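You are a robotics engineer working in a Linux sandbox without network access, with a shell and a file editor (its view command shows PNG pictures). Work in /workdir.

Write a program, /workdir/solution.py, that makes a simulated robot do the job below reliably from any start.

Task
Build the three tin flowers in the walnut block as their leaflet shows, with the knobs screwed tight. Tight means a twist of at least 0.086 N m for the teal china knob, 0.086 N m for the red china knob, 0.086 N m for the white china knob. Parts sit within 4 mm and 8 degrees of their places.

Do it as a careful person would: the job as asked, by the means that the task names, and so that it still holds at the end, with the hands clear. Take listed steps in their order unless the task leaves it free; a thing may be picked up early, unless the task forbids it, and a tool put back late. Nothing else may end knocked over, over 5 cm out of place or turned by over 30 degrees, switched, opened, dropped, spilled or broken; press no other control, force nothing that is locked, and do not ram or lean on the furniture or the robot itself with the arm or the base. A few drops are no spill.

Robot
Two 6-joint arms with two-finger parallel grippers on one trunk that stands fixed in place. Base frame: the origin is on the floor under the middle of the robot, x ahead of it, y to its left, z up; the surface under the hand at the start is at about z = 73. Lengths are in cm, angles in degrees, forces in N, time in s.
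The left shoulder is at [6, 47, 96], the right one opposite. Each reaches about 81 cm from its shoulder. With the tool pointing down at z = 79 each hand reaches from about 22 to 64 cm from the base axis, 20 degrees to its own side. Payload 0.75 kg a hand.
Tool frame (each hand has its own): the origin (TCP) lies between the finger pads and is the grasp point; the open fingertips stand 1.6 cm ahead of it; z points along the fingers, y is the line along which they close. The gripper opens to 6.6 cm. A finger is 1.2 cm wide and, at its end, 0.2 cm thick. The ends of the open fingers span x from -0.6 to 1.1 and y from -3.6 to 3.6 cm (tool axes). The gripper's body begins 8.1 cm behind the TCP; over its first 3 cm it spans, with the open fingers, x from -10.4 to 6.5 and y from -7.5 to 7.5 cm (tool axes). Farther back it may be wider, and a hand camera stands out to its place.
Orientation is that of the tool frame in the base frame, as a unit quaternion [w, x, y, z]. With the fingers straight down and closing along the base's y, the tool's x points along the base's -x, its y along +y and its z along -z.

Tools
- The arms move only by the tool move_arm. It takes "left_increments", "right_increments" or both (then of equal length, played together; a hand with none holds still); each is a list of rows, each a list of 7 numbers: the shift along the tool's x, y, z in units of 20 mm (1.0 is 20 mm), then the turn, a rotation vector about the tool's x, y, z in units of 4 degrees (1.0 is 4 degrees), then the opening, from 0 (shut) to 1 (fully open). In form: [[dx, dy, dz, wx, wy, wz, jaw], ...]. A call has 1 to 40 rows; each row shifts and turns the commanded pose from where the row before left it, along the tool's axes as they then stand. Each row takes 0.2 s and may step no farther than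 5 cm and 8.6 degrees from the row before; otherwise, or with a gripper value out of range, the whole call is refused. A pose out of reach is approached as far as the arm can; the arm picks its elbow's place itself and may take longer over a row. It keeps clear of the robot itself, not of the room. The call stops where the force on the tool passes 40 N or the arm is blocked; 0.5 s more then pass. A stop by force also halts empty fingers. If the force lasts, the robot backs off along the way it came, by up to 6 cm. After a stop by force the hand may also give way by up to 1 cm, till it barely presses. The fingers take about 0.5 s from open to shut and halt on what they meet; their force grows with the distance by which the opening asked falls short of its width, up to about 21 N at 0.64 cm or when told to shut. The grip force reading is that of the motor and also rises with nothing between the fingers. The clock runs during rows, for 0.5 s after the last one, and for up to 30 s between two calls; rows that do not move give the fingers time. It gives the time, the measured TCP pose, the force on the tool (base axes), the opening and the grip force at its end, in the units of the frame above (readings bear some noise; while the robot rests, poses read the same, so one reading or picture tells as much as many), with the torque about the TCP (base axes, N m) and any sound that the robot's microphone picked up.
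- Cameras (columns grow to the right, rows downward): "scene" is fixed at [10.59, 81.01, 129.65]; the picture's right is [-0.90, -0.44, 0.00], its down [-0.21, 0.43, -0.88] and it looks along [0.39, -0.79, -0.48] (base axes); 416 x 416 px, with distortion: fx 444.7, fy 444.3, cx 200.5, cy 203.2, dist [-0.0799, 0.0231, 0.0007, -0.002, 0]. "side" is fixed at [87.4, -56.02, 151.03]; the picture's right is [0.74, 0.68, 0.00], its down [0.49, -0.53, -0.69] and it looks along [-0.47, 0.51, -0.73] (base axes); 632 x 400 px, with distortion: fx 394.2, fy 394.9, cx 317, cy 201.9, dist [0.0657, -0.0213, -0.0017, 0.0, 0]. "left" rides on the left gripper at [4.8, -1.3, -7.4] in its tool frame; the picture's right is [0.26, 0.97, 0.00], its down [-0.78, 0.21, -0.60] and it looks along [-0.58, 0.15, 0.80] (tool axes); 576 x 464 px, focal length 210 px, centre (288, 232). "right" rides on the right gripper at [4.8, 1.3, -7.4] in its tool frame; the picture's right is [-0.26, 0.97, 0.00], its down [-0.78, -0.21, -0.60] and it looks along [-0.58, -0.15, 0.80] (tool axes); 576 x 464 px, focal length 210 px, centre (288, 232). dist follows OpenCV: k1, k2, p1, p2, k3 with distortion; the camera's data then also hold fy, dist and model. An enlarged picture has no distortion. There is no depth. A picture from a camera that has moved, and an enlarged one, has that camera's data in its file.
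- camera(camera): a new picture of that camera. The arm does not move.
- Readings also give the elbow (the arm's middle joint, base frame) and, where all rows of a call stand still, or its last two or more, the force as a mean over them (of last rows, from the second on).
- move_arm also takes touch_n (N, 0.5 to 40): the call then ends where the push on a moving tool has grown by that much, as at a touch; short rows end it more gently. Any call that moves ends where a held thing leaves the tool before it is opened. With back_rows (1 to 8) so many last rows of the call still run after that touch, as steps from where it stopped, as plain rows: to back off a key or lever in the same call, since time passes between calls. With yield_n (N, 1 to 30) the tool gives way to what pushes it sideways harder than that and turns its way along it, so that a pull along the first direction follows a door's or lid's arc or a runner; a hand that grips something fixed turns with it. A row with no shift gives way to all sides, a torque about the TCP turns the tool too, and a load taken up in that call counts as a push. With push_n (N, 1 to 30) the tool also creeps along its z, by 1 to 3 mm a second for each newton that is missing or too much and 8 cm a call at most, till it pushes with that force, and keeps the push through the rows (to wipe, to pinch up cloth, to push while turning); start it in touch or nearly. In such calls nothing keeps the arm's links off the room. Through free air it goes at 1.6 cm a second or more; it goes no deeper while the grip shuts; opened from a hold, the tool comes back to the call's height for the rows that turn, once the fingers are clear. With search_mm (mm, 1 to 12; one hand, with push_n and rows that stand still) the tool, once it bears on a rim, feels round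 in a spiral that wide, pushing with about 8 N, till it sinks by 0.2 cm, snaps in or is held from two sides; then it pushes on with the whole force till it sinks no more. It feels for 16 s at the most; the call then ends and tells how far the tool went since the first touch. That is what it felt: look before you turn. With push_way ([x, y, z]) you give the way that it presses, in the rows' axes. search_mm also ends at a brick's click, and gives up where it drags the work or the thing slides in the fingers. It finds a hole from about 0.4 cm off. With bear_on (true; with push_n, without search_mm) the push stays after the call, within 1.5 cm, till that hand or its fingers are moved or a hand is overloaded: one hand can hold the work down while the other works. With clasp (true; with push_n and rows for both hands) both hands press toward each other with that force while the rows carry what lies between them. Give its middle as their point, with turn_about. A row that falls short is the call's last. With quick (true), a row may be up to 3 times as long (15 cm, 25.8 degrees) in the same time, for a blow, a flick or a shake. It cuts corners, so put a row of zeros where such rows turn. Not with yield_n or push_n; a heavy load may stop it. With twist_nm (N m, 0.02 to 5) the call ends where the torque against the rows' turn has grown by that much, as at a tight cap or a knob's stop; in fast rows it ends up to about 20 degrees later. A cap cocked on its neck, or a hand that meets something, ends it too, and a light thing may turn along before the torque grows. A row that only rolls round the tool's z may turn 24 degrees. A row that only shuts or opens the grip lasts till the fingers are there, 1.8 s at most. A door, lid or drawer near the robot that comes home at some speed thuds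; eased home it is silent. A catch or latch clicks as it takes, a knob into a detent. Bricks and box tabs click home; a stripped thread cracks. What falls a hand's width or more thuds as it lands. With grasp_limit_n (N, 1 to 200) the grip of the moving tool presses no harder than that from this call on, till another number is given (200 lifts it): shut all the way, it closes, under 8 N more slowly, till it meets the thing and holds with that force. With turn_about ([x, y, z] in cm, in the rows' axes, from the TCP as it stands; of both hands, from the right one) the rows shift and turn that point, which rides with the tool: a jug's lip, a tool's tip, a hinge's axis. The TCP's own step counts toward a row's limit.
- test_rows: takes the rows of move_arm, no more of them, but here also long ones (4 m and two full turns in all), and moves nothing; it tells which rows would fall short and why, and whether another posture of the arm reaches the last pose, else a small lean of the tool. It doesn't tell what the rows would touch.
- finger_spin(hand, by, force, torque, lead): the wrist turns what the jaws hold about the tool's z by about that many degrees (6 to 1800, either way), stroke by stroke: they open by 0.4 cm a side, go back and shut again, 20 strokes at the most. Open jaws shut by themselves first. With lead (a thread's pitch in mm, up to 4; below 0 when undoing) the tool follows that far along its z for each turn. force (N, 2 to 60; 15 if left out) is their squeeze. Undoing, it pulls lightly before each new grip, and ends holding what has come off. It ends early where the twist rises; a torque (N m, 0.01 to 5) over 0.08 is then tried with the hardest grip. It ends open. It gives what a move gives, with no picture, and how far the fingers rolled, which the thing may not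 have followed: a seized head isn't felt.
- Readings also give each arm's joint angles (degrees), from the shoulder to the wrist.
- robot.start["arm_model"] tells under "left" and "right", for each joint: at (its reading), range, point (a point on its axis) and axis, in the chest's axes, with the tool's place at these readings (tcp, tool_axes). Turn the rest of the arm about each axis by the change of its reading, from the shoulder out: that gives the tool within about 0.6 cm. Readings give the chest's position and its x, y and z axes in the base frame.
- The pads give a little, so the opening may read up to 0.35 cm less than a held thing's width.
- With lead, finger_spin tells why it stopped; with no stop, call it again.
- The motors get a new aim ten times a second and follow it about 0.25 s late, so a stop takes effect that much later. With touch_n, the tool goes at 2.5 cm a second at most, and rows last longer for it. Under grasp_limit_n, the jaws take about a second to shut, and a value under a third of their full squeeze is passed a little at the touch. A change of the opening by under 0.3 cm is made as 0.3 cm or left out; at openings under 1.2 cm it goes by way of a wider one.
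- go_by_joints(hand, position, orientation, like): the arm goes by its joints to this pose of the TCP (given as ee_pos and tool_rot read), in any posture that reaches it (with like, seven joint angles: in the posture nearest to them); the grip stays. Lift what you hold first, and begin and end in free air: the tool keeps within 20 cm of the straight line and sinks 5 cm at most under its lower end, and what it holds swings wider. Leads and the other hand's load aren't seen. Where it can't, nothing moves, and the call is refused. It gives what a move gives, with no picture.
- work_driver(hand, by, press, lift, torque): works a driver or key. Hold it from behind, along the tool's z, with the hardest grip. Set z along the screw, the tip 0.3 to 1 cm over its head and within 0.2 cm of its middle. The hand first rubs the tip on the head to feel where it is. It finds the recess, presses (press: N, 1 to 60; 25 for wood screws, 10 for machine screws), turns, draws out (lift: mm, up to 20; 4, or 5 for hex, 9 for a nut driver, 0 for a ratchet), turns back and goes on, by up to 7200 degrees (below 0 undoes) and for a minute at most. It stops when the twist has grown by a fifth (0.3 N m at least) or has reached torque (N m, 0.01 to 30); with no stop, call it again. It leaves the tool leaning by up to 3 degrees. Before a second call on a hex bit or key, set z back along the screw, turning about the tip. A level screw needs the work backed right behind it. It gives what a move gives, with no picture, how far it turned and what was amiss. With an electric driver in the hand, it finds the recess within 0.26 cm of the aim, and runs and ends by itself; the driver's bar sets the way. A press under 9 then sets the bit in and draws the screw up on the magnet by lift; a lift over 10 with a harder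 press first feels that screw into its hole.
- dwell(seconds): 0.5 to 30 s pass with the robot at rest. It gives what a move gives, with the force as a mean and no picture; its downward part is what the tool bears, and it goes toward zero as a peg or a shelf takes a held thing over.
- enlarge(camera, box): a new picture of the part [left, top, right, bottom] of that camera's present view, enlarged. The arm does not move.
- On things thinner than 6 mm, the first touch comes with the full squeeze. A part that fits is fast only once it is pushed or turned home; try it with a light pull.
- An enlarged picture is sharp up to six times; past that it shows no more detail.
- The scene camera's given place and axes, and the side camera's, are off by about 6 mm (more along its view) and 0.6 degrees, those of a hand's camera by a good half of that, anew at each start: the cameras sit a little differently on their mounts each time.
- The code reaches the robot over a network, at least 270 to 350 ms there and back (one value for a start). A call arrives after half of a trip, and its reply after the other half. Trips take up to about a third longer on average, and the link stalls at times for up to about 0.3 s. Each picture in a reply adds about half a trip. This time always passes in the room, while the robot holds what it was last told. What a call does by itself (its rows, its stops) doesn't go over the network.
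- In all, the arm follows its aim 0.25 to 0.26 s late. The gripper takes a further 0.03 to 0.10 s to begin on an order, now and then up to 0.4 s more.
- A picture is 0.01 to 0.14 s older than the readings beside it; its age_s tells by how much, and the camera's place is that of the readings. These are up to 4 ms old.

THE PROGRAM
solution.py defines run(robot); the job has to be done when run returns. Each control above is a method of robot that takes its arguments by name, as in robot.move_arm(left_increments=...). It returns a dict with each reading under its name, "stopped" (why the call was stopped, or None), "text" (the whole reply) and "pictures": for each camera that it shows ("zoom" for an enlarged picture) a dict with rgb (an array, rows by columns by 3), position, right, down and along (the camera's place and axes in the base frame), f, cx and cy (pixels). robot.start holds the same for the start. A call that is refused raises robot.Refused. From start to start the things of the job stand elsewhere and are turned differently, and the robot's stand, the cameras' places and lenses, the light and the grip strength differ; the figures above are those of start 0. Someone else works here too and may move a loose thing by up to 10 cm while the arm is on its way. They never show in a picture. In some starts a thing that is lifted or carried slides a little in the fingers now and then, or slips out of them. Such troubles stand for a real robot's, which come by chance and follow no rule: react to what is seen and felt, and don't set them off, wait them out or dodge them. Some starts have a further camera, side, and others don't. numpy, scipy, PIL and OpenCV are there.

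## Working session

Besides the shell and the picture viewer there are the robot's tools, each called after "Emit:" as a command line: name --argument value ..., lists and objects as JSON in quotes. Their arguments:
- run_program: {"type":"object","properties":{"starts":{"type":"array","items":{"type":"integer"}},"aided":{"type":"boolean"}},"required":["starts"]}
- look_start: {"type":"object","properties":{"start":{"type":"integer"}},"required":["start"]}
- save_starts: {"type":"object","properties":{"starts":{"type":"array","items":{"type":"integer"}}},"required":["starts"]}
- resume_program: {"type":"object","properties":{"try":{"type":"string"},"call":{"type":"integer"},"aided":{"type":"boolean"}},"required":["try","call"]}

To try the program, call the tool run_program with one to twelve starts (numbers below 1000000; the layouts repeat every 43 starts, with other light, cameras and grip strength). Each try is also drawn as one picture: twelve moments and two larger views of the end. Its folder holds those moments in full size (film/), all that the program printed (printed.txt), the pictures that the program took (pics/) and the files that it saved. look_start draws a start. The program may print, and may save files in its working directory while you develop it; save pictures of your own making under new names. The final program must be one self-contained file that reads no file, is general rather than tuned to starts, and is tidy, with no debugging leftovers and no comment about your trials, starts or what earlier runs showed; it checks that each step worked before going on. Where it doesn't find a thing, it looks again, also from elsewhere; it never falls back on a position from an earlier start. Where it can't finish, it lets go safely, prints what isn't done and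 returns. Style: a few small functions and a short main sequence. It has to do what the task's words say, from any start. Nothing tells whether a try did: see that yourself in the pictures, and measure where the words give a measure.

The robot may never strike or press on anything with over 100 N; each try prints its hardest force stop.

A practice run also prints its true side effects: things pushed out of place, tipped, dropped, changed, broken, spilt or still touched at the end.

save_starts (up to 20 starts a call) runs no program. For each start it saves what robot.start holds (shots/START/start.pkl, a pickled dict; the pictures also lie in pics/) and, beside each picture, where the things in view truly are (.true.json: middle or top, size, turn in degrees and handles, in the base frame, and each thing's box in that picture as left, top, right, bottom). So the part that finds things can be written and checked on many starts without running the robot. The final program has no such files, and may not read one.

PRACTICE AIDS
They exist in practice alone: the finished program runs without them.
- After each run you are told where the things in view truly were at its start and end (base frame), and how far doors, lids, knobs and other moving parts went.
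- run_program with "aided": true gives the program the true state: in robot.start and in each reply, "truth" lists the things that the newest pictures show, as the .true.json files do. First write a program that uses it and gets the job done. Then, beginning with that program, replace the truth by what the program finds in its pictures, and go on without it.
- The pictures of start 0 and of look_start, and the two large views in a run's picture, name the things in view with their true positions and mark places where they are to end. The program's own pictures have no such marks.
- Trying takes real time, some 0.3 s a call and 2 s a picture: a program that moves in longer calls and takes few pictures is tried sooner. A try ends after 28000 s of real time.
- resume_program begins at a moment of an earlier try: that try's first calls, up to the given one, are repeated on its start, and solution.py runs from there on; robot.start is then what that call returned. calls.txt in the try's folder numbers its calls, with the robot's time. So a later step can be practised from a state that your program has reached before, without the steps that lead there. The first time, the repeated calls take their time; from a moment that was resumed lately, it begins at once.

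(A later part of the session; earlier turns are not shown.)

```bash
cd /workdir; cat src/h_plan.py src/i_survey.py
```

```text
# ---------------------------------------------------------------- keeping clear of things

def hand_points():
    """Points over the hand, denser toward the tips; the way that each goes as the jaws open, and its safety margin."""
    counts = 170, 170, 280
    points = np.concatenate([spread_out(shape.skin, count, 4.7 - shape.skin[:, 2])
                             for shape, count in zip((*FINGERS, GRIPPER), counts)])
    opens = np.repeat([[0, 0.5, 0], [0, -0.5, 0], [0, 0, 0]], counts, 0)
    return points, opens, np.repeat([0.16, 0.16, 0.45], counts) - 0.07 * points[:, 2]


HAND, OPENS, MARGINS = hand_points()
DECK_EDGE = 18.5, 84  # x and z, in the robot's frame, of the top front edge of what the arms stand on


def hand_at(tools, opening):
    return apply(tools, HAND + np.multiply.outer(opening, OPENS))


def gaps(points, tree, most):
    """How far these points are from the obstacles and from the ground, which may be brushed."""
    return np.minimum(tree.query(points, distance_upper_bound=most)[0], points[..., 2] - floor(points) + 0.45)


def clearance(arm, joints, opening, tree, most=3):
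    """The least gap that hand and forearm leave to the obstacles and to the robot's deck, at each of these joint readings."""
    tools, elbows = arm.tool(joints), apply(arm.base, arm.elbow(joints + arm.offsets))
    forearm = np.linspace(apply(tools, [0, 0, -arm.hand]), elbows, 9)[1:6]
    deck = length((hand_at(arm.forward(joints), opening)[..., ::2] - DECK_EDGE).clip(0)).min(-1) - 0.5
    return np.min([(gaps(hand_at(tools, opening), tree, most) - MARGINS).min(-1), gaps(forearm, tree, 8).min(0) - 4.5, deck], 0)


def squeeze(gap, ample):
    """A cost that grows from 0 to 1 as a gap shrinks from ample to nothing, and is infinite beyond that."""
    return np.where(gap > 0, (1 - np.minimum(gap / ample, 1)) ** 2, np.inf)


def effort(arm, way, opening, tree):
    """How awkward it is to take the tool up to each pose of a way, for many ways at once; infinite where it can't."""
    lean = 180 - tilt_of(way[0])
    worst, costs = np.where(lean < 55, 0.0, np.inf), []
    for tools in way:
        left = np.isfinite(worst)
        joints, openings = arm.solve(tools[left]), np.broadcast_to(opening, left.shape)[left]
        cost = 1.5 * squeeze(arm.slack(joints), 12) + 2 * squeeze(joints[:, 2] - arm.LIMITS[0, 2], 25)
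        for mishap in arm.mishaps:
            cost += 1.2 * (length(apply(tools[left], np.eye(3) * 6) - apply(mishap, np.eye(3) * 6)).max(-1) < 4)
        able = np.isfinite(cost)
        cost[able] += 4 * squeeze(clearance(arm, joints[able], openings[able], tree), 0.9)
        worst[left] = np.maximum(worst[left], cost)
        costs.append(worst + (lean / 35) ** 2)
    return np.array(costs)


def cheapest(options):
    """From pairs of a choice and an array of costs: the choice and the index of the least cost."""
    choice, costs = min(options, key=lambda option: option[1].min())
    if np.isinf(costs.min()):
        raise Trouble("no arm gets there without touching something")
    return choice, np.unravel_index(costs.argmin(), costs.shape)


def within_reach(arm, pose):
    """This pose, drawn toward the shoulder as far as it takes to reach it."""
    inward = unit((apply(arm.base, arm.shoulder) - pose[:3, 3]) * [1, 1, 0])
    poses = shifted(pose, np.arange(0, 20, 0.25)[:, None] * inward)
    return poses[np.argmax(arm.solve(poses)[:, 2] > arm.LIMITS[0, 2] - 4)]


def route(arm, goal, opening, tree):
    """Joint readings that lead up, across and down to a goal, as low as the obstacles allow."""
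    def gap(path):
        least = clearance(arm, path, opening, tree, 4)
        if arm.part:
            least = np.minimum(least, gaps(apply(arm.tool(path) @ arm.load, arm.part.shape.corners), tree, 4).min(-1))
        return least

    def stairs(pose, rise):
        path = arm.solve(np.r_[[pose], between(pose, within_reach(arm, shifted(pose, UP * rise)), 1.5)])
        spare = gap(path)
        return path, spare.min() - min(spare[0], 1) + 0.4

    rises, trials = (0, 3, 6, 10, 15, 21), []
    ups, downs = ({rise: stairs(pose, rise) for rise in rises} for pose in (arm.pose, goal))
    for first, last in sorted(((first, last) for first in rises for last in rises), key=sum):
        (up, spare_up), (down, spare_down) = ups[first], downs[last]
        across = arm.sweep(up[-1], down[-1])
        spare = min(spare_up, spare_down, gap(np.linspace(up[-1], down[-1], 3 * len(across))).min() - 1.5)
        legs = [up[1::2], [up[-1]] * 2] * bool(first) + [across] + [[down[-1]] * 2, down[::2][::-1]] * bool(last)
        trials.append((spare, np.concatenate(legs)))
        if spare > 0:
            break
    return max(trials, key=lambda trial: trial[0])[1]


# ---------------------------------------------------------------- choosing a grasp

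PAD = np.array([0.27, 0, 1.2])  # the point between the pads that is brought to a part's axis
LEANS, HEADINGS = np.arange(-180, 180, 7.5), np.arange(0, 360, 15)
SPINS = frame(rotation=yawed(HEADINGS))
# Where each part may be gripped: the height on its axis, its thickness there, and how unwillingly.
HOLDS = {SLEEVE: [(1.75, 1.6, 0)], TIN: [(1.0, 5.7, 0)], PINION: [(1.05, 1.6, 0), (0.3, 2.75, 8)], KNOB: [(1.35, 2.6, 0)],
         SHORT_SPINDLE: [(2.4, 1.85, 0)], LONG_SPINDLE: [(5.6, 1.85, 0), (4.0, 1.85, 0.3)],
         **{stem: [(stem.height - 2.5, 0.6, 0)] for stem in (SHORT_STEM, MIDDLE_STEM, TALL_STEM)}}
ROUND = KNOB, SHORT_SPINDLE, LONG_SPINDLE  # these sit right at any turn


def symmetry(shape):
    """From how many of the headings a part is gripped alike."""
    return 12 if shape in ROUND else shape.fold


@lru_cache(None)
def grasps_of(shape):
    """Tool poses in a part's frame by hold, lean and heading; the openings for them, and how unwillingly each is used."""
    height, thickness, cost = np.array(HOLDS[shape]).T[..., None, None]
    grasps = frame(height[..., None] * UP, pointing(HEADINGS, LEANS[:, None])) @ frame(-PAD)
    sector = grasps[:, :, :len(HEADINGS) // symmetry(shape)]
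    hands = np.concatenate([hand_at(backed(sector, back), thickness + 1) for back in range(4)], -2)
    wings = np.r_[shape.skin[length(shape.skin[:, :2]) > max(thickness.max() / 2 + 0.2, 1.2)], [UP * 99]]
    body, wings = (cKDTree(skin).query(hands, distance_upper_bound=1.2)[0].min(-1) for skin in (shape.skin, wings))
    cost = cost + 4 * squeeze(body - 0.2, 0.28) + 3 * squeeze(wings, 1.1)
    return grasps, np.minimum(thickness + 1.2, 6.6), np.tile(cost, symmetry(shape))


def off_ground(tools, opening):
    """These tool poses, raised a little where the fingertips would touch the ground."""
    hand = hand_at(tools, opening)
    return shifted(tools, UP * np.clip(0.15 - (hand[..., 2] - floor(hand)).min(-1, keepdims=True), 0, 0.35))


def backed(tools, distance):
    return tools @ frame(-UP * distance)


def handling(arm, tools, opening, tree):
    """The effort of taking a part up, or of setting it down, with the tool at these poses."""
    clear = off_ground(tools, opening)
    way = [clear, backed(clear, 1.5), backed(clear, 4), shifted(clear, UP * 3)]
    return effort(arm, way, opening, tree)[-1] + 12 * tools[..., 2, 1] ** 2 + 4 * (clear - tools)[..., 2, 3]


def stand_off(tools):
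    """A pose over these from which the camera sees both the part in the hand and the place under it."""
    ahead = -unit(tools[..., :3, 0] * [1, 1, 0]) * (3.2 + 8 * tools[..., 2:3, 0])
    return shifted(tools, UP * 3.5 + ahead)


def release_heights(part):
    """Heights over its seat at which a part may be let go."""
    return np.linspace(max(part.entry - 1.2, 0), 0, int(part.entry / 1.5) + 1)


def mounting(arm, part, tools, opening, tree):
    """The effort of leading a part to its seat, where the tool has these poses, for each height of letting go."""
    heights = release_heights(part)
    way = [shifted(tools, UP * part.entry), stand_off(shifted(tools, UP * part.entry))]
    costs = effort(arm, way + [shifted(tools, UP * height) for height in heights], opening, tree)[2:]
    return (costs.T + heights * (0.6 if part.shape in ROUND else 1.5 if part.shape is SLEEVE else 2.5)).T


def untidiness(shape, tilts):
    """How unwillingly a part is set down at these tilts."""
    falls = (LYING in shape.rests) & (np.abs(tilts) != 90)
    return np.where(tilts == 0, 0, 6 + np.abs(tilts) / 15 + 6 * falls)


def resting(shape, load, spot):
    """Poses of a held part on the ground at a spot, by its tilt between the pads (LEANS) and its turn (HEADINGS)."""
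    axis = unit(load[1, :3] * [1, 1, 0])
    poses = SPINS @ frame(rotation=np.array([[turn(axis * tilt)] for tilt in LEANS])) @ frame(-shape.middle)
    return shifted(poses, spot + UP * (0.05 - apply(poses, shape.corners)[..., 2].min(-1, keepdims=True)))


# ---------------------------------------------------------------- the job

# From the leaflet: the hole along the block, the stem, the leaves' turn, the spindle, and the tin's and knob's paints.
FLOWERS = {"short": (7.2, SHORT_STEM, 30, None, "brass", "white"),
           "middle": (-7.2, MIDDLE_STEM, 25, SHORT_SPINDLE, "copper", "teal"),
           "tall": (0, TALL_STEM, -20, LONG_SPINDLE, "silver", "red")}
RACK_SLOTS = [frame([12, y, 0], yawed(-90)) for y in (18, 24.5, 31)]
THREAD = 0.6  # how far a knob goes down from where its thread catches
LEADS = {"short": 8, "middle": 3, "tall": 6}  # how far screwing turns the parts under a knob; they are set so much ahead


class Part:
    """A thing of the job: where it is, and its seat in the frame of its base, the block or a stem."""

    def __init__(self, name, shape, paint, base=None, place=(0, 0, 0), yaw=0, lead=0):
        self.name, self.shape, self.paint, self.base = name, shape, paint, base
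        self.seat, self.lead = frame(place, yawed(yaw + lead)), lead
        self.pose, self.mounted = None, False

    @property
    def goal(self):
        return self.base.pose @ self.seat

    @property
    def entry(self):
        """How high over its seat it first meets its base."""
        return self.base.shape.height - self.seat[2, 3]

    @property
    def solid(self):
        return self.shape, self.pose


def list_parts(block):
    """The parts in the leaflet's order: stems, sleeves, spindles, tins, pinions, knobs."""
    flowers = []
    for name, (hole, stem_shape, leaves, spindle, tin, knob) in FLOWERS.items():
        stem, bloom = Part(f"{name} stem", stem_shape, "brass", block, (hole, 0, 1.6)), 5.4 + (spindle.height if spindle else 0)
        flowers.append([stem, Part(f"{name} flower's leaf sleeve", SLEEVE, "green", stem, UP * 3.2, leaves, LEADS[name]),
                        spindle and Part(f"{name} flower's spindle", spindle, "green", stem, UP * 5.4),
                        Part(f"{tin} tin", TIN, tin, stem, UP * bloom, 0, LEADS[name]),
                        Part(f"{name} flower's pinion", PINION, "dark", stem, UP * (bloom + 0.2), 10, LEADS[name]),
                        Part(f"{knob} knob", KNOB, knob, stem, UP * (bloom + 1.4 + THREAD))])
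    return [part for step in zip(*flowers) for part in step if part]


class Job:
    """The arms, and what is known of the things on the table."""

    def __init__(self, robot):
        self.arms = [Arm(robot, "left"), Arm(robot, "right")]
        self.block = Part("block", BLOCK, "walnut")
        self.parts, self.fixtures, self.reserved, self.surveys = list_parts(self.block), [], [], 0

    def solids(self, *but):
        """All things whose place is known, but for these and for what the hands hold."""
        left_out = [*but, *(arm.part for arm in self.arms)]
        return [part.solid for part in (self.block, *self.parts) if part.pose is not None and part not in left_out]

    def obstacles(self, *but):
        return cKDTree(skin_of(self.solids(*but) + self.fixtures + [(MAT_RIM, frame())]))

    def near(self, point, *but):
        """The things that may hide something at this point."""
        return [solid for solid in self.solids(*but) if room(point, [solid]) < 8]

    def update(self, base, pose):
        """Take note of a new pose of the block or a stem, and of all that is mounted on it."""
        for part in self.parts:
            if part.base is base and part.mounted:
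                self.update(part, pose @ inverse(base.pose) @ part.pose)
        base.pose = pose


# ---------------------------------------------------------------- moving about

# For the left arm, in the robot's frame: x, y, z, heading and lean.
LOOKOUTS = [(30, 15, 104, 0, 0), (44, 8, 98, -10, 20), (34, 16, 98, -50, -15), (42, 14, 101, -45, 8),
            (38, 26, 98, -90, 12), (40, 32, 103, -150, -5), (55, 39, 99, -126, 23), (57, 45, 103, -110, -2),
            (36, 46, 99, -56, 23), (30, 36, 98, -20, -5), (46, 24, 99, 10, 12), (55, 27, 99, 67, 3),
            (44, 36, 103, 60, -5)]
PARKED = 26, 42, 104, 0, 0


def joints_at(arm, x, y, z, heading, lean):
    return arm.backward(frame([x, arm.sign * y, z], pointing(arm.sign * heading, lean)))


def visit(arm, joints):
    """Go straight by the joints, high over everything."""
    arm.follow(arm.sweep(arm.joints, joints))


def park(job, arms):
    for arm in arms:
        if not arm.parked:
            arm.follow(route(arm, arm.tool(joints_at(arm, *PARKED)), arm.width, job.obstacles()))
            arm.parked = True


def travel(job, arm, goal, opening=None):
    """Take a hand over everything to a pose, with the other arm out of the way."""
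    park(job, [other for other in job.arms if other is not arm])
    arm.parked = False
    if opening:
        arm.jaw = min(opening / 6.6, 1)
    arm.follow(route(arm, goal, max(arm.width, arm.jaw * 6.6), job.obstacles()))


# ---------------------------------------------------------------- looking over the table

def look_around(job):
    """Pictures from all lookouts, which lie a little differently each time."""
    views, shift = [], np.array([-1.5, 2, 0, 9, 0]) * (0, 1, -0.6)[job.surveys % 3]
    job.surveys += 1
    for arm in job.arms:
        for lookout in LOOKOUTS:
            visit(arm, joints_at(arm, *(lookout + shift)))
            views.append(snap(arm))
        visit(arm, joints_at(arm, *PARKED))
        arm.parked = True
    return views


def look_closer(job, views, spots):
    """Enlarged pictures of these spots, each from the lookouts that showed it best."""
    choices, closer = [best_views(views, spot + AROUND) for spot in spots], []
    for arm in job.arms:
        for view in views:
            mine = [spot for spot, chosen in zip(spots, choices) if view in chosen and view.arm is arm]
            if mine:
                visit(arm, view.joints)
                closer += [zoom(arm, spot + AROUND, 1.5) for spot in mine]
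        visit(arm, joints_at(arm, *PARKED))
    return closer


def look_at(job, shape, pose, count):
    """Enlarged pictures of where a solid should be, from so many different sides."""
    aimed = frame(apply(pose, shape.middle), pointing(HEADINGS, np.array([[-10], [5], [20]])))
    tools, tree, views = aimed @ frame([[[[5.6, 0, -7]]], [[[8, 0, -10.5]]]]), job.obstacles(), []
    costs = {arm: effort(arm, [tools], 6.6, tree)[0] + np.reshape([0, 0.5], (2, 1, 1)) for arm in job.arms}
    for _ in range(count):
        arm, index = cheapest((arm, cost + arm.parked) for arm, cost in costs.items())
        travel(job, arm, tools[index], 6.6)
        views.append(zoom(arm, apply(pose, shape.corners), 2.5))
        for cost in costs.values():
            cost += 5 * np.clip(1 - np.abs(wrap(HEADINGS - HEADINGS[index[2]])) / 100, 0, 1)
    return views


def free_ground(job):
    """Mask of the ground that nothing known stands on."""
    return (room(GROUND, job.fixtures + job.solids()) > 0.7) & (GROUND[..., 0] < 30)


def find_block(job, views):
    found = locate(views, "walnut", [BLOCK], room(GROUND, job.fixtures) > 0.7, [])
    if not found:
        raise Trouble("the block is not in sight")
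    job.update(job.block, plate_in_front(views, found[0][1]))


def find_racked(job, views, stems):
    """Give each of these stems the pose in the rack, if any, at which the views show it."""
    heights = np.arange(3.5, 17, 0.25)
    for slot in RACK_SLOTS:
        rod = evidence(views, "brass", apply(slot, np.outer(heights, UP))) > 0
        for stem in stems:
            if np.mean(rod == (heights < stem.shape.height)) > 0.87:
                seen_in = best_views(views, apply(slot, stem.shape.corners))
                pose, share = fit(stem.shape, slot, seen_in, [0.1, 0.1, 0.02, 0.5, 0.5, 2], others=job.fixtures[:1])
                stem.pose = pose if share > 0.3 else stem.pose


def find_loose(job, views, parts):
    """Give each of these parts the pose, if any, at which the views show it lying about."""
    for paint in ("green", "copper", "brass", "silver", "red", "teal", "white", "dark"):
        wanted = [part for part in parts if part.paint == paint and part.pose is None]
        if wanted:
            for shape, pose in locate(views, paint, [part.shape for part in wanted], free_ground(job), job.solids()):
                next(part for part in wanted if part.shape is shape and part.pose is None).pose = pose


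def examine(job, part):
    """Look at a part that does not stand upright from all round, to tell just how it lies; False if it is not there."""
    views, supposed = look_at(job, *part.solid, 3), part.pose
    region = length((GROUND - apply(supposed, part.shape.middle))[..., :2]) < part.shape.radius + 3
    found = locate(views, part.paint, [part.shape], region, job.solids(part))
    if found:
        part.pose = found[0][1]
        if part.shape in (SHORT_SPINDLE, LONG_SPINDLE) and tilt_of(part.pose) > 45:
            part.pose = countersink_down(views, *part.solid)
    note("examine", part.name, bool(found), tilt_of(part.pose), off(supposed, part.pose), views=views, fits=[part.solid])
    return bool(found)


def survey(job):
    """Look over the whole table, and find the block and all that is not mounted yet."""
    if job.fixtures:
        park(job, job.arms)
    views, loose = look_around(job), [part for part in job.parts if not part.mounted]
    if not job.fixtures:
        for arm in job.arms:
            arm.cast = mat_colour([view.rgb for view in views if view.arm is arm])
        calibrate(job.arms, views)
        job.fixtures = [(FIXTURES, frame()), (LEAFLET, find_leaflet(views))]
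    for part in loose:
        part.pose = None
    find_block(job, views)
    find_racked(job, views, [part for part in loose if part.base is job.block])
    views += look_closer(job, views, peaks(painted(views, "any", GROUND).clip(0) * free_ground(job)))
    find_loose(job, views, loose)
    note("surveyed", survey_views=views, job=job)
    for part in loose:
        if part.pose is not None and tilt_of(part.pose) > 5:
            examine(job, part)
```

```bash
cd /workdir; cat src/c_shapes.py src/d_view.py src/f_fit.py
```

```text
# ---------------------------------------------------------------- what the things look like

MAT_LEVEL = 74.2  # over the floor; once the arms are calibrated, all places count from the middle of the mat's top
TABLE_Z = -1.2
MAT_SIDES = np.array([16.45, 37.0, 16.45, 37.0])  # from the mat's middle: ahead, left, back, right
TABLE_SIDES = np.array([60.6, 49.4, 21.4, 69.5])
TABLE_HUE = np.array([-0.205, -0.04])  # hues are counted from the mat's

# Paints: the direction (degrees) and distance of their hue from the mat's, and their log brightness against it.
PAINTS = dict(green=((188, 225), (0.31, 9), (-9, 9)), brass=((145, 172), (0.48, 9), (-9, 9)),
              copper=((112, 143), (0.58, 9), (-9, 9)), walnut=((108, 143), (0.25, 0.75), (-9, -0.3)),
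              dark=((90, 178), (0.05, 0.35), (-9, -0.5)), silver=((112, 152), (0.1, 0.2), (-1, 9)),
              white=((112, 155), (0.1, 0.28), (-0.35, 9)), teal=((235, 275), (0.22, 9), (-9, 9)),
              red=((75, 112), (0.5, 9), (-9, 9)), any=((-1, 361), (-1, 9), (-9, 9)))
GLARE = -0.11, 0.11, 0.4

UPRIGHT, TIPPED, LYING, UPTURNED = (0, 0), (8, 55), (65, 115), (180, 180)  # ranges of tilt

# Sections of the gripper in the tool frame: z, then from and to in x and in y (a finger's from its opening).
FINGER = np.array([(-8.5, -2.1, 2.1, 0.9, 2.5), (-6.2, -2.7, 2.6, 0.9, 2.5), (-5.3, -2.95, 2.9, 0.85, 2.55),
                   (-3.7, -2.35, 1.85, 0.62, 2.4), (1.67, -0.27, 0.8, -0.03, 0.13)])


def lathe(profile, angles=np.arange(0, 360, 15), waves=0.0):
    """Rings of a turned piece. A profile row holds radius, height and how deep the waves cut in."""
    radius, height, depth = np.array([(*row, 0)[:3] for row in profile], float).T[:, :, None]
    radius, angles = np.maximum(radius - depth * waves, 1e-3), np.radians(angles)
    return np.stack(np.broadcast_arrays(radius * np.cos(angles), radius * np.sin(angles), height), -1)


def slab(profile, middle=(0, 0, 0)):
    """Rings of a piece with square corners. A profile row holds half length, half width and height."""
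    return np.array([[(x, y, z), (-x, y, z), (-x, -y, z), (x, -y, z)] for x, y, z in profile]) + middle


def box(x, y, bottom, top, middle=(0, 0, 0)):
    return slab([(1e-3, 1e-3, bottom), (x, y, bottom), (x, y, top), (1e-3, 1e-3, top)], middle)


def share_out(sizes, each):
    """One sample for so much of the summed sizes: the item that it falls in, and how far along that."""
    ends = np.cumsum(sizes)
    marks = np.arange(each / 2, sizes.sum(), each)
    items = np.searchsorted(ends, marks)
    return items, ((ends[items] - marks) / sizes[items])[:, None]


def spread_out(points, count, spacing=1.0):
    """So many of these points, each as far as can be from those before."""
    chosen, distances = [], np.full(len(points), np.inf)
    for _ in range(count):
        chosen.append(points[distances.argmax()])
        distances = np.minimum(distances, length(points - chosen[-1]) / spacing)
    return np.array(chosen)


class Shape:
    """A solid made of stacks of rings, with points along its edges and over its skin."""

    def __init__(self, *pieces, spacing=0.07, grain=0.3, crease=0.85, rests=(UPRIGHT,), fold=12):
        self.rests, self.fold = rests, fold  # the tilts at which it lies still; its symmetry about z
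        faces, normals, edges = [], [], []
        for rings in pieces:
            ahead = np.roll(rings, -1, 1)
            normal = unit(np.cross(ahead[1:] - rings[:-1], rings[1:] - ahead[:-1]))
            faces.append(np.stack([rings[:-1], ahead[:-1], ahead[1:], rings[1:]], 2).reshape(-1, 4, 3))
            normals.append(normal.reshape(-1, 3))
            edges += [np.stack(group, 2).reshape(-1, 4, 3) for group in (
                (rings[1:-1], ahead[1:-1], normal[:-1], normal[1:]),
                (rings[:-1], rings[1:], normal, np.roll(normal, 1, 1)))]
        self.faces, self.normals, edges = (np.concatenate(group) for group in (faces, normals, edges))
        items, shares = share_out(length(edges[:, 1] - edges[:, 0]), spacing)
        start, end, self.sides = edges[items, 0], edges[items, 1], edges[items, 2:]
        self.points, self.tangents = start + shares * (end - start), unit(end - start)
        self.sharp = np.sum(self.sides[:, 0] * self.sides[:, 1], 1) < crease
        a, b, c, d = np.swapaxes(self.faces, 0, 1)
        items, u = share_out(length(np.cross(c - a, d - b)) / 2, grain ** 2)
        v = np.arange(len(u))[:, None] * 0.618 % 1
        self.skin = (a[items] * u + b[items] * (1 - u)) * v + (d[items] * u + c[items] * (1 - u)) * (1 - v)
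        self.corners = spread_out(np.r_[self.faces[:, 0], self.skin], 130)
        self.height = self.faces[..., 2].max()
        self.middle = UP * self.height / 2
        self.radius = length(self.skin - self.middle).max()

    def hides(self, eye, points):
        """Which of these points the solid hides from an eye."""
        depths = np.sum((self.faces[:, 0] - eye) * self.normals, 1)
        corners, normals, rays = self.faces[depths < 0] - eye, self.normals[depths < 0], points - eye
        walls = np.cross(corners, np.roll(corners, -1, 1))
        hidden = (rays - 0.12 * unit(rays)) @ normals.T < depths[depths < 0]
        for wall in np.swapaxes(walls, 0, 1):
            hidden &= rays @ wall.T <= 0
        return hidden.any(1)

    def edges(self, eye):
        """Points on the outline and on the creases that an eye sees, and the directions of these lines."""
        facing = np.sum(self.sides * (eye - self.points)[:, None], 2) > 0
        seen = np.flatnonzero((facing[:, 0] != facing[:, 1]) | (facing[:, 0] & self.sharp))
        seen = seen[~self.hides(eye, self.points[seen])]
        return self.points[seen], self.tangents[seen]


def make_finger(side):
    rings = np.array([[(x1, y1, z), (x0, y1, z), (x0, y0, z), (x1, y0, z)] for z, x0, x1, y0, y1 in FINGER])
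    return Shape((rings * [1, side, 1])[:, ::side], grain=0.12)


def fingers_at(tool, width):
    return [(finger, tool @ frame([0, side * width / 2, 0])) for finger, side in zip(FINGERS, (1, -1))]


def tube(profile, **waves):
    """A turned piece with a bore for the stem."""
    top = profile[-1][1]
    return lathe([(0.335, 0.07), (0.41, 0), *profile, (0.335, top), (0.335, 0.07)], **waves)


def make_sleeve():
    outline = np.array([(0.72, -0.2), (1.5, -0.75), (2.28, -0.68), (3.13, 0), (2.28, 0.68), (1.5, 0.75), (0.72, 0.2)])
    rings = [np.c_[(outline - [2, 0]) * size + [2, 0], np.full(7, side)]
             for size, side in ((1e-3, -1), (1, -1), (1, 1), (1e-3, 1))]
    leaf = np.array(rings) @ [[1, 0, 0.52], [0, 1, 0], [-0.04, 0, 0.075]] + [0, 0, 0.06]
    return Shape(tube([(0.8, 0), (0.8, 2.13), (0.72, 2.2)]), leaf, leaf * [-1, -1, 1], rests=(UPRIGHT, TIPPED, LYING, UPTURNED), fold=2)


def make_spindle(height):
    beads = [(0.895 - 0.055 * np.cos(z * 2 * np.pi / 1.6), z) for z in np.linspace(0.4, height - 0.4, round(height / 0.4) - 1)]
    return Shape(tube([(0.7, 0), (0.82, 0.14), *beads, (0.82, height - 0.14), (0.7, height)]), rests=(UPRIGHT, LYING))


def make_tin():
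    angles = np.arange(0, 360, 5)
    profile = [(1.65, 0), (2.88, 1.3, 0.29), (2.78, 1.33, 0.29), (1.6, 0.2)]
    return Shape(tube(profile, angles=angles, waves=1 - np.abs(np.cos(np.radians(angles * 6)))), rests=(UPRIGHT, TIPPED, UPTURNED))


def make_pinion():
    angles = np.add.outer(np.arange(0, 360, 30), [-9.6, -4, 4, 9.6]).ravel()
    profile = [(1.39, 0, 0.28), (1.39, 0.3, 0.28), (0.8, 0.3), (0.8, 1.12), (0.72, 1.2)]
    return Shape(tube(profile, angles=angles, waves=np.tile([1, 0, 0, 1], 12)), rests=(UPRIGHT, TIPPED, (115, 150), UPTURNED))


def make_knob():
    angles = np.arange(0, 360, 9)
    profile = [(0, 1.2), (0.335, 1.2), (0.335, 0), (0.7, 0), (0.7, 0.38), (1.22, 0.72, 0.08), (1.31, 1.0, 0.09),
               (1.31, 1.68, 0.09), (1.05, 2.0, 0.05), (0.4, 2.18), (0, 2.2)]
    return Shape(lathe(profile, angles, np.sin(np.radians(angles * 5)) ** 2), crease=0.55, rests=(UPRIGHT, TIPPED, LYING, UPTURNED), fold=10)


def make_stem(height):
    return Shape(box(0.59, 0.59, 0, 3.2), lathe([(0.295, 3.2), (0.295, height - 0.1), (0.2, height), (0, height)]),
                 rests=(UPRIGHT, LYING), fold=4)


def make_block():
    body = slab([(1e-3, 1e-3, 0), (11.2, 4.2, 0), (11.2, 4.2, 1.47), (10.8, 3.8, 1.58), (10.8, 3.8, 3.78),
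                 (1e-3, 1e-3, 3.8)])
    holes = [slab([(0.72, 0.72, 3.8), (0.67, 0.67, 3.8), (0.63, 0.63, 3.6)], (x, 0, 0)) for x in (-7.2, 0, 7.2)]
    return Shape(body, *holes, grain=0.6, fold=2)


BLOCK = make_block()
FINGERS = make_finger(1), make_finger(-1)
SLEEVE, TIN, PINION, KNOB = make_sleeve(), make_tin(), make_pinion(), make_knob()
SHORT_SPINDLE, LONG_SPINDLE = make_spindle(3.2), make_spindle(6.4)
SHORT_STEM, MIDDLE_STEM, TALL_STEM = make_stem(7.8), make_stem(11.05), make_stem(14.3)
FIXTURES = Shape(box(1.4, 8.5, 0, 1.6, (12, 24.5, 0)), *(box(1.6, 1.6, 0, 0.8, (3, y, 0)) for y in (20, 29)), grain=0.4)
LEAFLET = Shape(np.concatenate([slab([(1e-3, 1e-3, 0), (11, 21, 0)], (11, 0, 0)), slab([(0.2, 21, 26.5)], (15, 0, 0))]),
                grain=0.8)
MAT_RIM = Shape(slab([(*MAT_SIDES[:2], -0.6), (*MAT_SIDES[:2], 0)]))
GRIPPER = Shape(box(3.35, 7.6, -11, -8.1, (0.15, 0, 0)), box(3.75, 2.2, -14, -9.2, (-6.95, 0, 0)),
                box(1.5, 2.7, -9.5, -6.4, (5, 0, 0)), box(4, 4, -23, -11), grain=0.5)


# ---------------------------------------------------------------- pictures

def colour_of(rgb):
    """The hue, as log ratios of blue and of red to green (alike in light and shade), and the log brightness."""
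    return np.log(np.maximum(rgb, 0) + 4) @ np.float32([[0, 1, 0], [-1, -1, 1], [1, 0, 0]])


def is_mat(colour):
    return (length(colour[..., :2]) < 0.07) & (colour[..., 2] > -1.1)


def is_table(colour):
    return (length(colour[..., :2] - TABLE_HUE) < 0.09) & (colour[..., 2] > -1.2)


@lru_cache(8)
def tones_of(view):
    return cv2.GaussianBlur(np.log(view.rgb.astype(np.float32) + 25), (0, 0), 0.9)


def mat_colour(pictures):
    """The mat is the bluest large thing in sight; its colour gives a camera's cast and brightness."""
    rgb = np.concatenate([cv2.resize(picture, None, fx=0.25, fy=0.25, interpolation=cv2.INTER_AREA).reshape(-1, 3)
                          for picture in pictures]).astype(float)
    colours = colour_of(rgb[rgb.min(1) > 80])
    blueness = colours[:, 0] - colours[:, 1]
    centre = np.median(colours[blueness > np.percentile(blueness, 92)], 0)
    for _ in range(5):
        centre = np.median(colours[length((colours - centre)[:, :2]) < 0.04], 0)
    return centre.astype(np.float32)


class View:
    """A picture from a hand camera, with the state of the arm when it was taken."""

    def __init__(self, arm, picture):
        self.arm, self.joints, self.width, self.rgb = arm, arm.joints, arm.width, picture["rgb"]
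        self.focal, self.centre = picture["f"], np.array([picture["cx"], picture["cy"]]) - 0.5
        self.size = np.array(self.rgb.shape[1::-1])
        axes = Rotation.from_matrix(np.transpose([picture[name] for name in ("right", "down", "along")])).as_matrix()
        self.in_tool = inverse(arm.forward(arm.joints)) @ frame(picture["position"], axes)
        self.place()

    def place(self):
        """Work out the true poses with the arm's present calibration, and mask the fingers."""
        self.tool = self.arm.tool(self.joints)
        self.pose = self.tool @ self.in_tool @ self.arm.mount
        self.fingers = cv2.dilate(self.cover(fingers_at(self.tool, self.width)), np.ones((9, 9)))

    def project(self, points):
        local = (points - self.pose[:3, 3]) @ self.pose[:3, :3]
        return local[..., :2] / np.maximum(local[..., 2:], 0.5) * self.focal + self.centre

    def cover(self, solids):
        """Mask of the pixels that these solids cover."""
        mask = np.zeros(self.rgb.shape[:2], np.uint8)
        for shape, pose in solids:
            for corners in np.clip(self.project(apply(pose, shape.faces)), -3e4, 3e4):
                cv2.fillConvexPoly(mask, (corners * 16).astype(np.int32), 1, shift=4)
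        return mask

    def takes_in(self, pixels):
        return np.all((pixels > 1) & (pixels < self.size - 2), -1)

    def shows(self, pixels):
        return self.takes_in(pixels) & (sample(self.fingers, pixels, cv2.INTER_NEAREST) == 0)

    @cached_property
    def paints(self):
        """For each pixel one bit a paint that it may show, and a last bit for the bare mat or table."""
        colour = colour_of(cv2.GaussianBlur(self.rgb.astype(np.float32), (0, 0), 0.7)) - self.arm.cast
        colour[self.rgb.min(2) > 232] = GLARE
        polar = heading_of(colour) % 360, length(colour[..., :2]), colour[..., 2]
        masks = [np.all([(low < value) & (value < high) for value, (low, high) in zip(polar, ranges)], 0)
                 for ranges in PAINTS.values()]
        bare = [length(colour[..., :2] - TABLE_HUE * share) < 0.06 for share in (0, 0.35, 0.7, 1.05)]
        masks.append(np.any(bare, 0) & (colour[..., 2] > -0.9))
        return sum(mask.astype(np.uint16) << bit for bit, mask in enumerate(masks))

    def votes(self, paint):
        """A picture that is 1 for this paint, -1 for bare ground, a little under 0 for other things."""
        mine, bare = (self.paints >> bit & 1 > 0 for bit in (list(PAINTS).index(paint), len(PAINTS)))
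        return np.where(bare, -1, np.where(mine, 1, -0.3)).astype(np.float32) * (self.fingers == 0)


def snap(arm):
    arm.full = View(arm, arm.robot.camera(camera=arm.side)["pictures"][arm.side])
    return arm.full


def zoom(arm, points, margin=1.0):
    """An enlarged picture that takes in these points and so many cm around them."""
    whole = arm.full
    local = apply(inverse(arm.pose @ whole.in_tool @ arm.mount), points)
    depths = np.maximum(local[:, 2:], 2)
    low, high = (pick((local[:, :2] + shift) / depths, 0) * whole.focal + whole.centre
                 for pick, shift in ((np.min, -margin), (np.max, margin)))
    half = whole.size / 2 * np.clip(np.max((high - low) / whole.size), 1 / 6, 0.9)
    middle = np.clip((low + high) / 2, half, whole.size - half)
    box = [int(edge) for edge in np.r_[middle - half, middle + half].round()]
    return View(arm, arm.robot.enlarge(camera=arm.side, box=box)["pictures"]["zoom"])


def sample(image, pixels, how=cv2.INTER_LINEAR):
    if not pixels.size:
        return np.zeros(pixels.shape[:-1] + image.shape[2:], image.dtype)
    grid = np.clip(pixels, -9, 3e4).astype(np.float32).reshape(len(pixels), -1, 2)
    values = cv2.remap(image, grid, None, how, borderMode=cv2.BORDER_REPLICATE)
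    return values.reshape(pixels.shape[:-1] + image.shape[2:])


def refine(residuals, values, prior, spread, noise, rounds=3):
    """Robust least squares, with each value held near its prior by its spread."""
    values = np.array(values, float)
    for _ in range(rounds):
        errors = residuals(values) / noise
        slopes = np.array([(residuals(values + step) / noise - errors) * 1e3 for step in np.diag(spread) * 1e-3])
        start, change = (values - prior) / spread, np.zeros(len(values))
        for _ in range(4):
            weighted = slopes / (1 + (errors + change @ slopes) ** 2 / 4)
            change = -np.linalg.solve(weighted @ slopes.T + np.eye(len(values)), weighted @ errors + start)
        values += change * spread
    return values


# ---------------------------------------------------------------- fitting a shape to the edges in pictures

CHANCE = np.random.default_rng(0).standard_normal((500, 6)) * np.linspace(0, 1.6, 500)[:, None]
share_of = itemgetter(1)


def edges_near(view, shape, pose, reach, others):
    """A shape's edge points, their cross directions, and how far along these, and how clearly, the picture has edges."""
    eye = view.pose[:3, 3]
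    points, tangents = shape.edges(apply(inverse(pose), eye))
    points, tangents = apply(pose, points), tangents @ pose[:3, :3].T
    pixel = max((apply(pose, shape.middle) - eye) @ view.pose[:3, 2], 3) / view.focal
    across = np.cross(tangents, unit(points - eye))
    sizes = length(across) * view.takes_in(view.project(points))
    keep = share_out(sizes, max(sizes.sum() / 250, pixel * 30, 1))[0]
    for other, place in fingers_at(view.tool, view.width - 0.1) + list(others):
        keep = keep[~other.hides(apply(inverse(place), eye), apply(inverse(place), points[keep]))]
    points, across = points[keep], unit(across[keep])
    steps = np.arange(-int(reach / pixel) - 6, int(reach / pixel) + 7)
    pixels = view.project(points)
    way = (view.project(points + across * pixel) - pixels)[:, None]
    lines, aside = pixels[:, None] + way * steps[:, None], way[..., ::-1] * [1, -1]
    left, middle, right = (sample(tones_of(view), lines + aside * side) for side in (-1.5, 0, 1.5))
    slope = length(np.gradient(left + middle + right, axis=1)) / 3
    before, after = np.roll(slope, 1, 1), np.roll(slope, -1, 1)
    clear = slope ** 2 / (slope ** 2 + length(right - left) ** 2 / 4 + 0.015 ** 2)
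    clear *= (slope > before) & (slope >= after) & view.takes_in(lines) & (np.abs(steps) < steps[-1] - 1)
    places = (steps + 0.5 * (before - after) / np.minimum(before - 2 * slope + after, -1e-6)) * pixel
    best = np.argsort(np.abs(steps) * 0.3 / steps[-1] - clear, 1)[:, :6]
    return (points, across, np.take_along_axis(places, best, 1), np.take_along_axis(clear, best, 1),
            np.full(len(points), 0.02 + 0.7 * pixel))


def fit(shape, pose, views, spread, axes=None, others=()):
    """Move a pose till the shape's edges lie on those in the views; gives it, and the share of edges that were found.

    Spread is how far off it may be: along, then about, the given axes (else those of the base, at its middle)."""
    axes, spread = frame(apply(pose, shape.middle)) if axes is None else axes, np.array(spread, float)
    total, fitted = np.zeros(6), pose
    reach = 2.5 * (spread[:3].max() + np.radians(spread[3:].max()) * shape.height / 2) + 0.1
    for scale in (1, 0.5, 0.2, 0, 0):
        points, across, places, clear, noise = (np.concatenate(group) for group in zip(
            *(edges_near(view, shape, fitted, max(reach * scale, 0.15), others) for view in views)))
        if len(points) < 12:
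            return pose, 0.0
        turning = np.radians(np.cross(points - axes[:3, 3], across))
        slopes = np.hstack([across @ axes[:3, :3], turning @ axes[:3, :3]]) * spread
        blur = noise + 0.25 * scale * length(slopes)

        def agreement(changes, width):
            misses = (places - (changes @ slopes.T)[..., None]).astype(np.float32)
            return clear / (1 + (misses / width[:, None]) ** 2) ** 2

        trials = CHANCE * scale if scale else CHANCE[:1]
        scores = agreement(trials, blur * 1.5).max(2).mean(1) - 0.002 * np.sum((trials + total) ** 2, 1)
        change = trials[scores.argmax()]
        for width in np.linspace(blur * 1.5, (blur + noise) * 0.75, 8):
            shares = agreement(change, width) ** 2
            weighted = slopes.T * shares.max(1) ** 0.5 / (2 * width) ** 2
            aims = np.sum(shares * places, 1) / (shares.sum(1) + 1e-9)
            change = np.linalg.solve(weighted @ slopes + np.eye(6), weighted @ aims - total)
        total += change
        fitted = axes @ frame(total[:3] * spread[:3], turn(total[3:] * spread[3:])) @ inverse(axes) @ pose
    return fitted, agreement(change, noise * 2).max(1).mean()


def best_fit(shape, poses, views, spread, axes=None, others=()):
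    """The best of the fits that start from these poses, and from where the best of them ended."""
    fits = [fit(shape, pose, views, spread, axes, others) for pose in poses]
    fits.append(fit(shape, max(fits, key=share_of)[0], views, spread, axes, others))
    return max(fits, key=share_of)
```

```bash
cd /workdir; cat src/e_calib.py src/g_find.py; ls runs/030 | head -20; ls runs/030/* | head -30
```

```text
# ---------------------------------------------------------------- calibration on the edges of mat and table

def borders(layout):
    """Points along the edges of the mat (first half) and of the table, and their outward directions."""
    ways = np.repeat([[1, 0, 0], [0, 1, 0], [-1, 0, 0], [0, -1, 0]], 50, axis=0)
    share = np.tile(np.linspace(0.01, 0.99, 50), 4)
    points, outward = [], []
    for sides, height, yaw in ((MAT_SIDES, MAT_LEVEL, layout[2]), (layout[4:], MAT_LEVEL + TABLE_Z, layout[2] + layout[3])):
        out, before, after = (np.repeat(np.roll(sides, shift), 50) for shift in (0, 1, -1))
        along = share * (before + after) - before
        pose = frame([*layout[:2], height], yawed(yaw))
        points.append(apply(pose, ways * out[:, None] + np.cross(UP, ways) * along[:, None]))
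        outward.append(ways @ pose[:3, :3].T)
    return np.concatenate(points), np.concatenate(outward)


def match_borders(view, layout, reach):
    """Search across the expected edges; gives the matched points' numbers, and the lines they are seen on."""
    points, ways = borders(layout)
    pixels = view.project(points)
    numbers = np.flatnonzero(view.shows(pixels) & ((points - view.pose[:3, 3]) @ view.pose[:3, 2] > 5)
                             & ((np.arange(len(points)) < len(points) / 2) | (reach < 12)))
    points, ways, pixels = points[numbers], ways[numbers], pixels[numbers]
    normals = unit(view.project(points + np.cross(UP, ways) * 0.01) - pixels)[:, ::-1] * [1, -1]
    normals *= np.sign(np.sum(normals * (view.project(points + ways * 0.01) - pixels), 1))[:, None]
    steps = np.arange(-reach - 8, reach + 8.1, 0.5)
    lines = pixels[:, None] + normals[:, None] * steps[:, None]
    rgb = ndimage.gaussian_filter1d(sample(view.rgb.astype(np.float32), lines), 1.5, axis=1)
    colour, seen = colour_of(rgb) - view.arm.cast, view.shows(lines)
    mat, table = is_mat(colour) & seen, is_table(colour) & seen
    on_mat = (numbers < 200)[:, None]
    inner, outer = np.where(on_mat, mat, table), np.where(on_mat, table, seen & ~table & ~mat)
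    fits = np.roll(inner, 5, 1) & np.roll(inner, 12, 1) & np.roll(outer, -15, 1) & (np.abs(steps) <= reach)
    change = np.gradient(rgb, axis=1)
    strength = np.where(on_mat, -change[..., 2], length(change))
    best, rows = (strength * fits).argmax(1).clip(1, len(steps) - 2), np.arange(len(numbers))
    before, peak, after = (strength[rows, best + shift] for shift in (-1, 0, 1))
    found = fits[rows, best] & (peak > 1.5) & (peak >= np.maximum(before, after))
    offsets = steps[best] + 0.25 * (before - after) / (before - 2 * peak + after - 1e-9)
    return numbers[found], normals[found], (np.sum(pixels * normals, 1) + offsets)[found]


def calibrate(arms, views):
    """Fit each arm's joint offsets, base and camera mount, and the mat's place, to the pictures; gives the mat's pose."""
    per_arm = [1, 0.4, 0.5, 3, 3, 3] + [0.2] * 3 + [0.4] * 2 + [0.35] * 3 + [0.25] * 3
    prior = np.r_[np.zeros(34), 44, -2, 0, 0, TABLE_SIDES]
    spread = np.r_[per_arm, per_arm, 6, 8, 1.5, 1, 0.7, 0.7, 0.7, 0.7]

    def adopt(values):
        for arm, own in zip(arms, values[:34].reshape(2, 17)):
            arm.offsets, arm.mount = own[:6], frame(own[11:14], turn(own[14:]))
            arm.base = frame(arm.shoulder + own[6:9], turn([*own[9:11], 0])) @ frame(-arm.shoulder)
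            mine = [view for view in views if view.arm is arm]
            for view, tool in zip(mine, arm.tool(np.array([view.joints for view in mine]))):
                view.pose = tool @ view.in_tool @ arm.mount

    def residuals(values):
        adopt(values)
        points = borders(values[34:])[0]
        return np.concatenate([np.sum(view.project(points[numbers]) * normals, 1) - places
                               for view, (numbers, normals, places) in zip(views, matches)])

    values = prior
    adopt(values)
    for reach in (70, 50, 30, 16, 10, 5, 3):
        matches = [match_borders(view, values[34:], reach) for view in views]
        values = refine(residuals, values, prior, spread, reach / 6, rounds=2)
        errors = residuals(values)
        for view in views:
            view.place()
    if len(errors) < 300 or np.median(np.abs(errors)) > 0.6:
        raise Trouble("the hand cameras could not be calibrated on the mat")
    mat = frame([*values[34:36], MAT_LEVEL], yawed(values[36]))
    for arm in arms:
        arm.base = inverse(mat) @ arm.base
    for view in views:
        view.place()
    return mat


# ---------------------------------------------------------------- finding things

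CELL = 0.4
GROUND = grid(np.arange(-19.8, 36, CELL), np.arange(-60, 48, CELL), [0])[:, :, 0]
AROUND = lathe([(3, -1), (1.5, 2)], np.arange(0, 360, 45)).reshape(-1, 3)


def floor(points):
    """The height of the mat or the table under these points."""
    return np.where((np.abs(points[..., 0]) < MAT_SIDES[0]) & (np.abs(points[..., 1]) < MAT_SIDES[1]), 0, TABLE_Z)


def skin_of(solids):
    return np.concatenate([apply(pose, shape.skin) for shape, pose in solids])


def room(spots, solids):
    """How far these spots are from the nearest of these solids, seen from above (10 at most)."""
    return np.minimum(cKDTree(skin_of(solids)[:, :2]).query(spots[..., :2], distance_upper_bound=10)[0], 10)


def evidence(views, paint, points):
    """How far the views agree that these points are inside a thing of this paint (1) or in free air (-1)."""
    total, weight = np.zeros(points.shape[:-1]), np.full(points.shape[:-1], 2.0)
    outline = grid(*np.c_[points.reshape(-1, 3).min(0), points.reshape(-1, 3).max(0)]).reshape(-1, 3)
    for view in views:
        corners = view.project(outline)
        if np.all(corners.max(0) > 0) and np.all(corners.min(0) < view.size):
            column, row = np.moveaxis(np.clip(view.project(points) + 1.5, 0, view.size + 1).astype(int), -1, 0)
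            votes = np.pad(view.votes(paint), 1)[row, column] * view.focal / length(points - view.pose[:3, 3])
            total, weight = total + votes, weight + np.abs(votes)
    return total / weight


def look_up(volume, corner, points):
    cells = np.clip(np.round((points - corner) / CELL).astype(int), 0, np.array(volume.shape) - 1)
    return volume[cells[..., 0], cells[..., 1], cells[..., 2]]


def find_leaflet(views):
    """The pose of the leaflet's stand, from the patch of table that it hides beyond the mat."""
    hidden = evidence(views, "any", GROUND[:, :, None] + UP * TABLE_Z)
    inside = np.array([(0.6, y, 0) for y in range(-20, 21)] + [(x, y, 0) for x in range(1, 6) for y in (-20.3, 20.3)])
    outside = np.where(inside[:, :1] < 1, inside * [-1, 1, 1], inside * [1, 1.08, 1])
    spots, best = grid(np.arange(17, 33, CELL), np.arange(-15, 15, CELL), [TABLE_Z]).reshape(-1, 1, 3), []
    for rotation in map(yawed, range(-30, 31)):
        inner, outer = (look_up(hidden, GROUND[0, 0], spots + points @ rotation.T).mean(1) for points in (inside, outside))
        best.append((np.max(inner - outer), frame(spots[np.argmax(inner - outer), 0], rotation)))
    return max(best, key=lambda trial: trial[0])[1]


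def painted(views, paint, spots):
    """The evidence of a paint just over these spots of the ground."""
    return np.max([evidence(views, paint, spots + UP * (floor(spots)[..., None] + z)) for z in (0.3, 0.9, 1.5)], 0)


def peak(strength):
    """The spot where a map of the ground is strongest; None if it is weak everywhere."""
    smooth = ndimage.gaussian_filter(strength, 0.7 / CELL) * (strength > 0.15)
    spot = GROUND.reshape(-1, 3)[smooth.argmax()]
    return spot + UP * (floor(spot) + 1) if smooth.max() > 0.15 else None


def peaks(strength):
    found = []
    while len(found) < 20 and (spot := peak(strength)) is not None:
        found.append(spot)
        strength = strength * (length(GROUND - spot) > 4)
    return found


def best_views(views, points, count=3):
    """Views that show these points large, and from different sides."""
    rays = np.array([points.mean(0) - view.pose[:3, 3] for view in views])
    merits = np.array([view.shows(view.project(points)).mean() ** 3 * view.focal for view in views]) / length(rays)
    merits, chosen = merits * np.clip(-unit(rays)[:, 2] * 4 - 1.8, 0.1, 1), []
    while len(chosen) < count and merits.max() > 0.3:
        chosen.append(views[merits.argmax()])
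        merits = merits * np.clip(length(unit(rays) - unit(rays[merits.argmax()])) / 0.7, 0, 1)
    return chosen


def misfit_map(view, paint, spot, others):
    """For each pixel, how badly a point of a thing of this paint near this spot would lie there."""
    votes, pixel = view.votes(paint), length(spot - view.pose[:3, 3]) / view.focal
    misfit = 0
    for weight, mask in ((0.4, (votes > 0) > view.cover(others)), (0.6, votes > -1)):
        mask = cv2.morphologyEx(mask.astype(np.uint8), cv2.MORPH_CLOSE, np.ones((int(0.2 / pixel) | 1,) * 2))
        distance = cv2.distanceTransform(1 - mask, cv2.DIST_L2, 3) - cv2.distanceTransform(mask, cv2.DIST_L2, 3)
        misfit = misfit + weight * np.sqrt(np.clip(distance * pixel + 0.1, 0.03, 2))
    return misfit


def guess(shape, tilts, spots, views, maps):
    """The pose, on the ground near these spots and within these tilts, that keeps a shape inside its outlines best."""
    chance, count = np.random.default_rng(0), 1500
    trials = np.c_[chance.choice(spots[:, :2], count), chance.uniform([0, tilts[0], 0], [360, tilts[1], 360], (count, 3))]
    for size in np.geomspace(0.7, 0.04, 16):
        rotations = euler("ZYZ", *trials.T[2:])
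        points = (shape.corners - shape.middle) @ np.swapaxes(rotations, 1, 2) + (trials[:, :3] * [1, 1, 0])[:, None]
        lifts = (floor(points) - points[..., 2]).max(1)
        points[..., 2] += lifts[:, None]
        best = np.argsort(sum(sample(misfit, view.project(points)).mean(1) for view, misfit in zip(views, maps)))[:20]
        pose = frame([*trials[best[0], :2], lifts[best[0]]], rotations[best[0]]) @ frame(-shape.middle)
        steps = size * np.r_[0.7, 0.7, np.full(3, 70 / shape.radius)]
        trials = np.r_[trials[best], np.repeat(trials[best], 10, 0) + steps * chance.standard_normal((200, 5))]
        trials[:, 3] = trials[:, 3].clip(*tilts)
    return pose


def explained(views, paint, shape, pose, others):
    """The area of its paint that a solid covers in the views, less that of the bare ground."""
    areas = []
    for view in views:
        ray = apply(inverse(view.pose) @ pose, shape.middle)
        covered = view.cover([(shape, pose)]) > view.cover(others)
        areas.append(np.sum(view.votes(paint) * covered) * ray[2] ** 3 / length(ray) / view.focal ** 2)
    return np.mean(areas)


def fit_lying(shape, pose, views, others, slack=0.15):
    """Fit a thing that lies on the ground, from more than one turn about its own axis."""
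    angle, flat = min(6, 20 / shape.radius), abs(pose[2, 2]) > 0.999
    spread = [slack, slack, *((0.02, 0.3, 0.3) if flat else (0.1, angle, angle)), angle]
    spins = (0, 180 / shape.fold) if shape.fold > 4 else (0,)
    return best_fit(shape, pose @ frame(rotation=yawed(spins)), views, spread, others=others)


def identify(views, paint, shapes, spots, spot, others):
    """Which of these shapes lies at a spot, and how; None if none does."""
    maps, trials = [misfit_map(view, paint, spot, others) for view in views], []
    for shape in dict.fromkeys(shapes):
        near = spots[length((spots - spot)[:, :2]) < shape.radius]
        for tilts in shape.rests:
            pose = guess(shape, tilts, near, views, maps)
            trials.append((explained(views, paint, shape, pose, others) * (0.93 if np.ptp(tilts) else 1), shape, pose))
    best, merit = None, 0
    for area, shape, pose in sorted(trials, key=lambda trial: -trial[0]):
        if area > max(merit / 0.8, 0.7 * max(trial[0] for trial in trials)):
            pose, share = fit_lying(shape, pose, views, others)
            if area * share > merit and share > 0.3:
                best, merit = (shape, pose), area * share
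    return best


def locate(views, paint, shapes, region, others):
    """Explain what the views show of a paint, in a region of the ground, by these shapes."""
    strength = painted(views, paint, GROUND).clip(0) * region
    spots, found, shapes = GROUND[strength > 0.15], [], list(shapes)
    for _ in range(len(shapes) + 3):
        spot = peak(strength)
        if spot is None or not shapes:
            break
        seen_in = best_views(views, spot + AROUND)
        solid = seen_in and identify(seen_in, paint, shapes, spots, spot, [
            other for other in others + found if room(spot, [other]) < 8])
        if solid:
            found.append(solid)
            shapes.remove(solid[0])
        strength[room(GROUND, [solid]) < 0.7 if solid else length(GROUND - spot * [1, 1, 0]) < 2.5] = 0
    return found


def countersink_down(views, shape, pose):
    """A lying spindle's pose, turned end for end if need be: the countersink at its foot catches the light."""
    def gleam(end):
        low = heading_of(-end[2, :3]) + np.linspace(-45, 45, 19)
        arcs = apply(end, lathe([(radius, 0) for radius in (0.34, 0.36, 0.38, 0.4, 0.54)], low))
        facing = [view for view in views if unit(end[:3, 3] - view.pose[:3, 3]) @ end[:3, 2] > 0.15]
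        tones = [sample(tones_of(view), view.project(arcs)).mean((1, 2)) for view in facing]
        note("   gleam", [tone[:-1].max() - tone[-1] for tone in tones])
        return sum(tone[:-1].max() - tone[-1] - 0.04 for tone in tones)

    return max(pose, pose @ frame(UP * shape.height, turn([180, 0, 0])), key=gleam)


def plate_in_front(views, block):
    """The block's pose, turned so that the brass plate is on its -y face."""
    def brass(pose):
        patch = apply(pose, grid(np.linspace(-3, 3, 13), [-3.8], [2.3, 2.65, 3.0]).reshape(-1, 3))
        facing = [view for view in views if unit(patch.mean(0) - view.pose[:3, 3]) @ pose[:3, 1] > 0.2]
        return evidence(facing, "brass", patch).mean()

    return max(block, block @ frame(rotation=yawed(180)), key=brass)ls: cannot access 'runs/030': No such file or directory
ls: cannot access 'runs/030/*': No such file or directory
```

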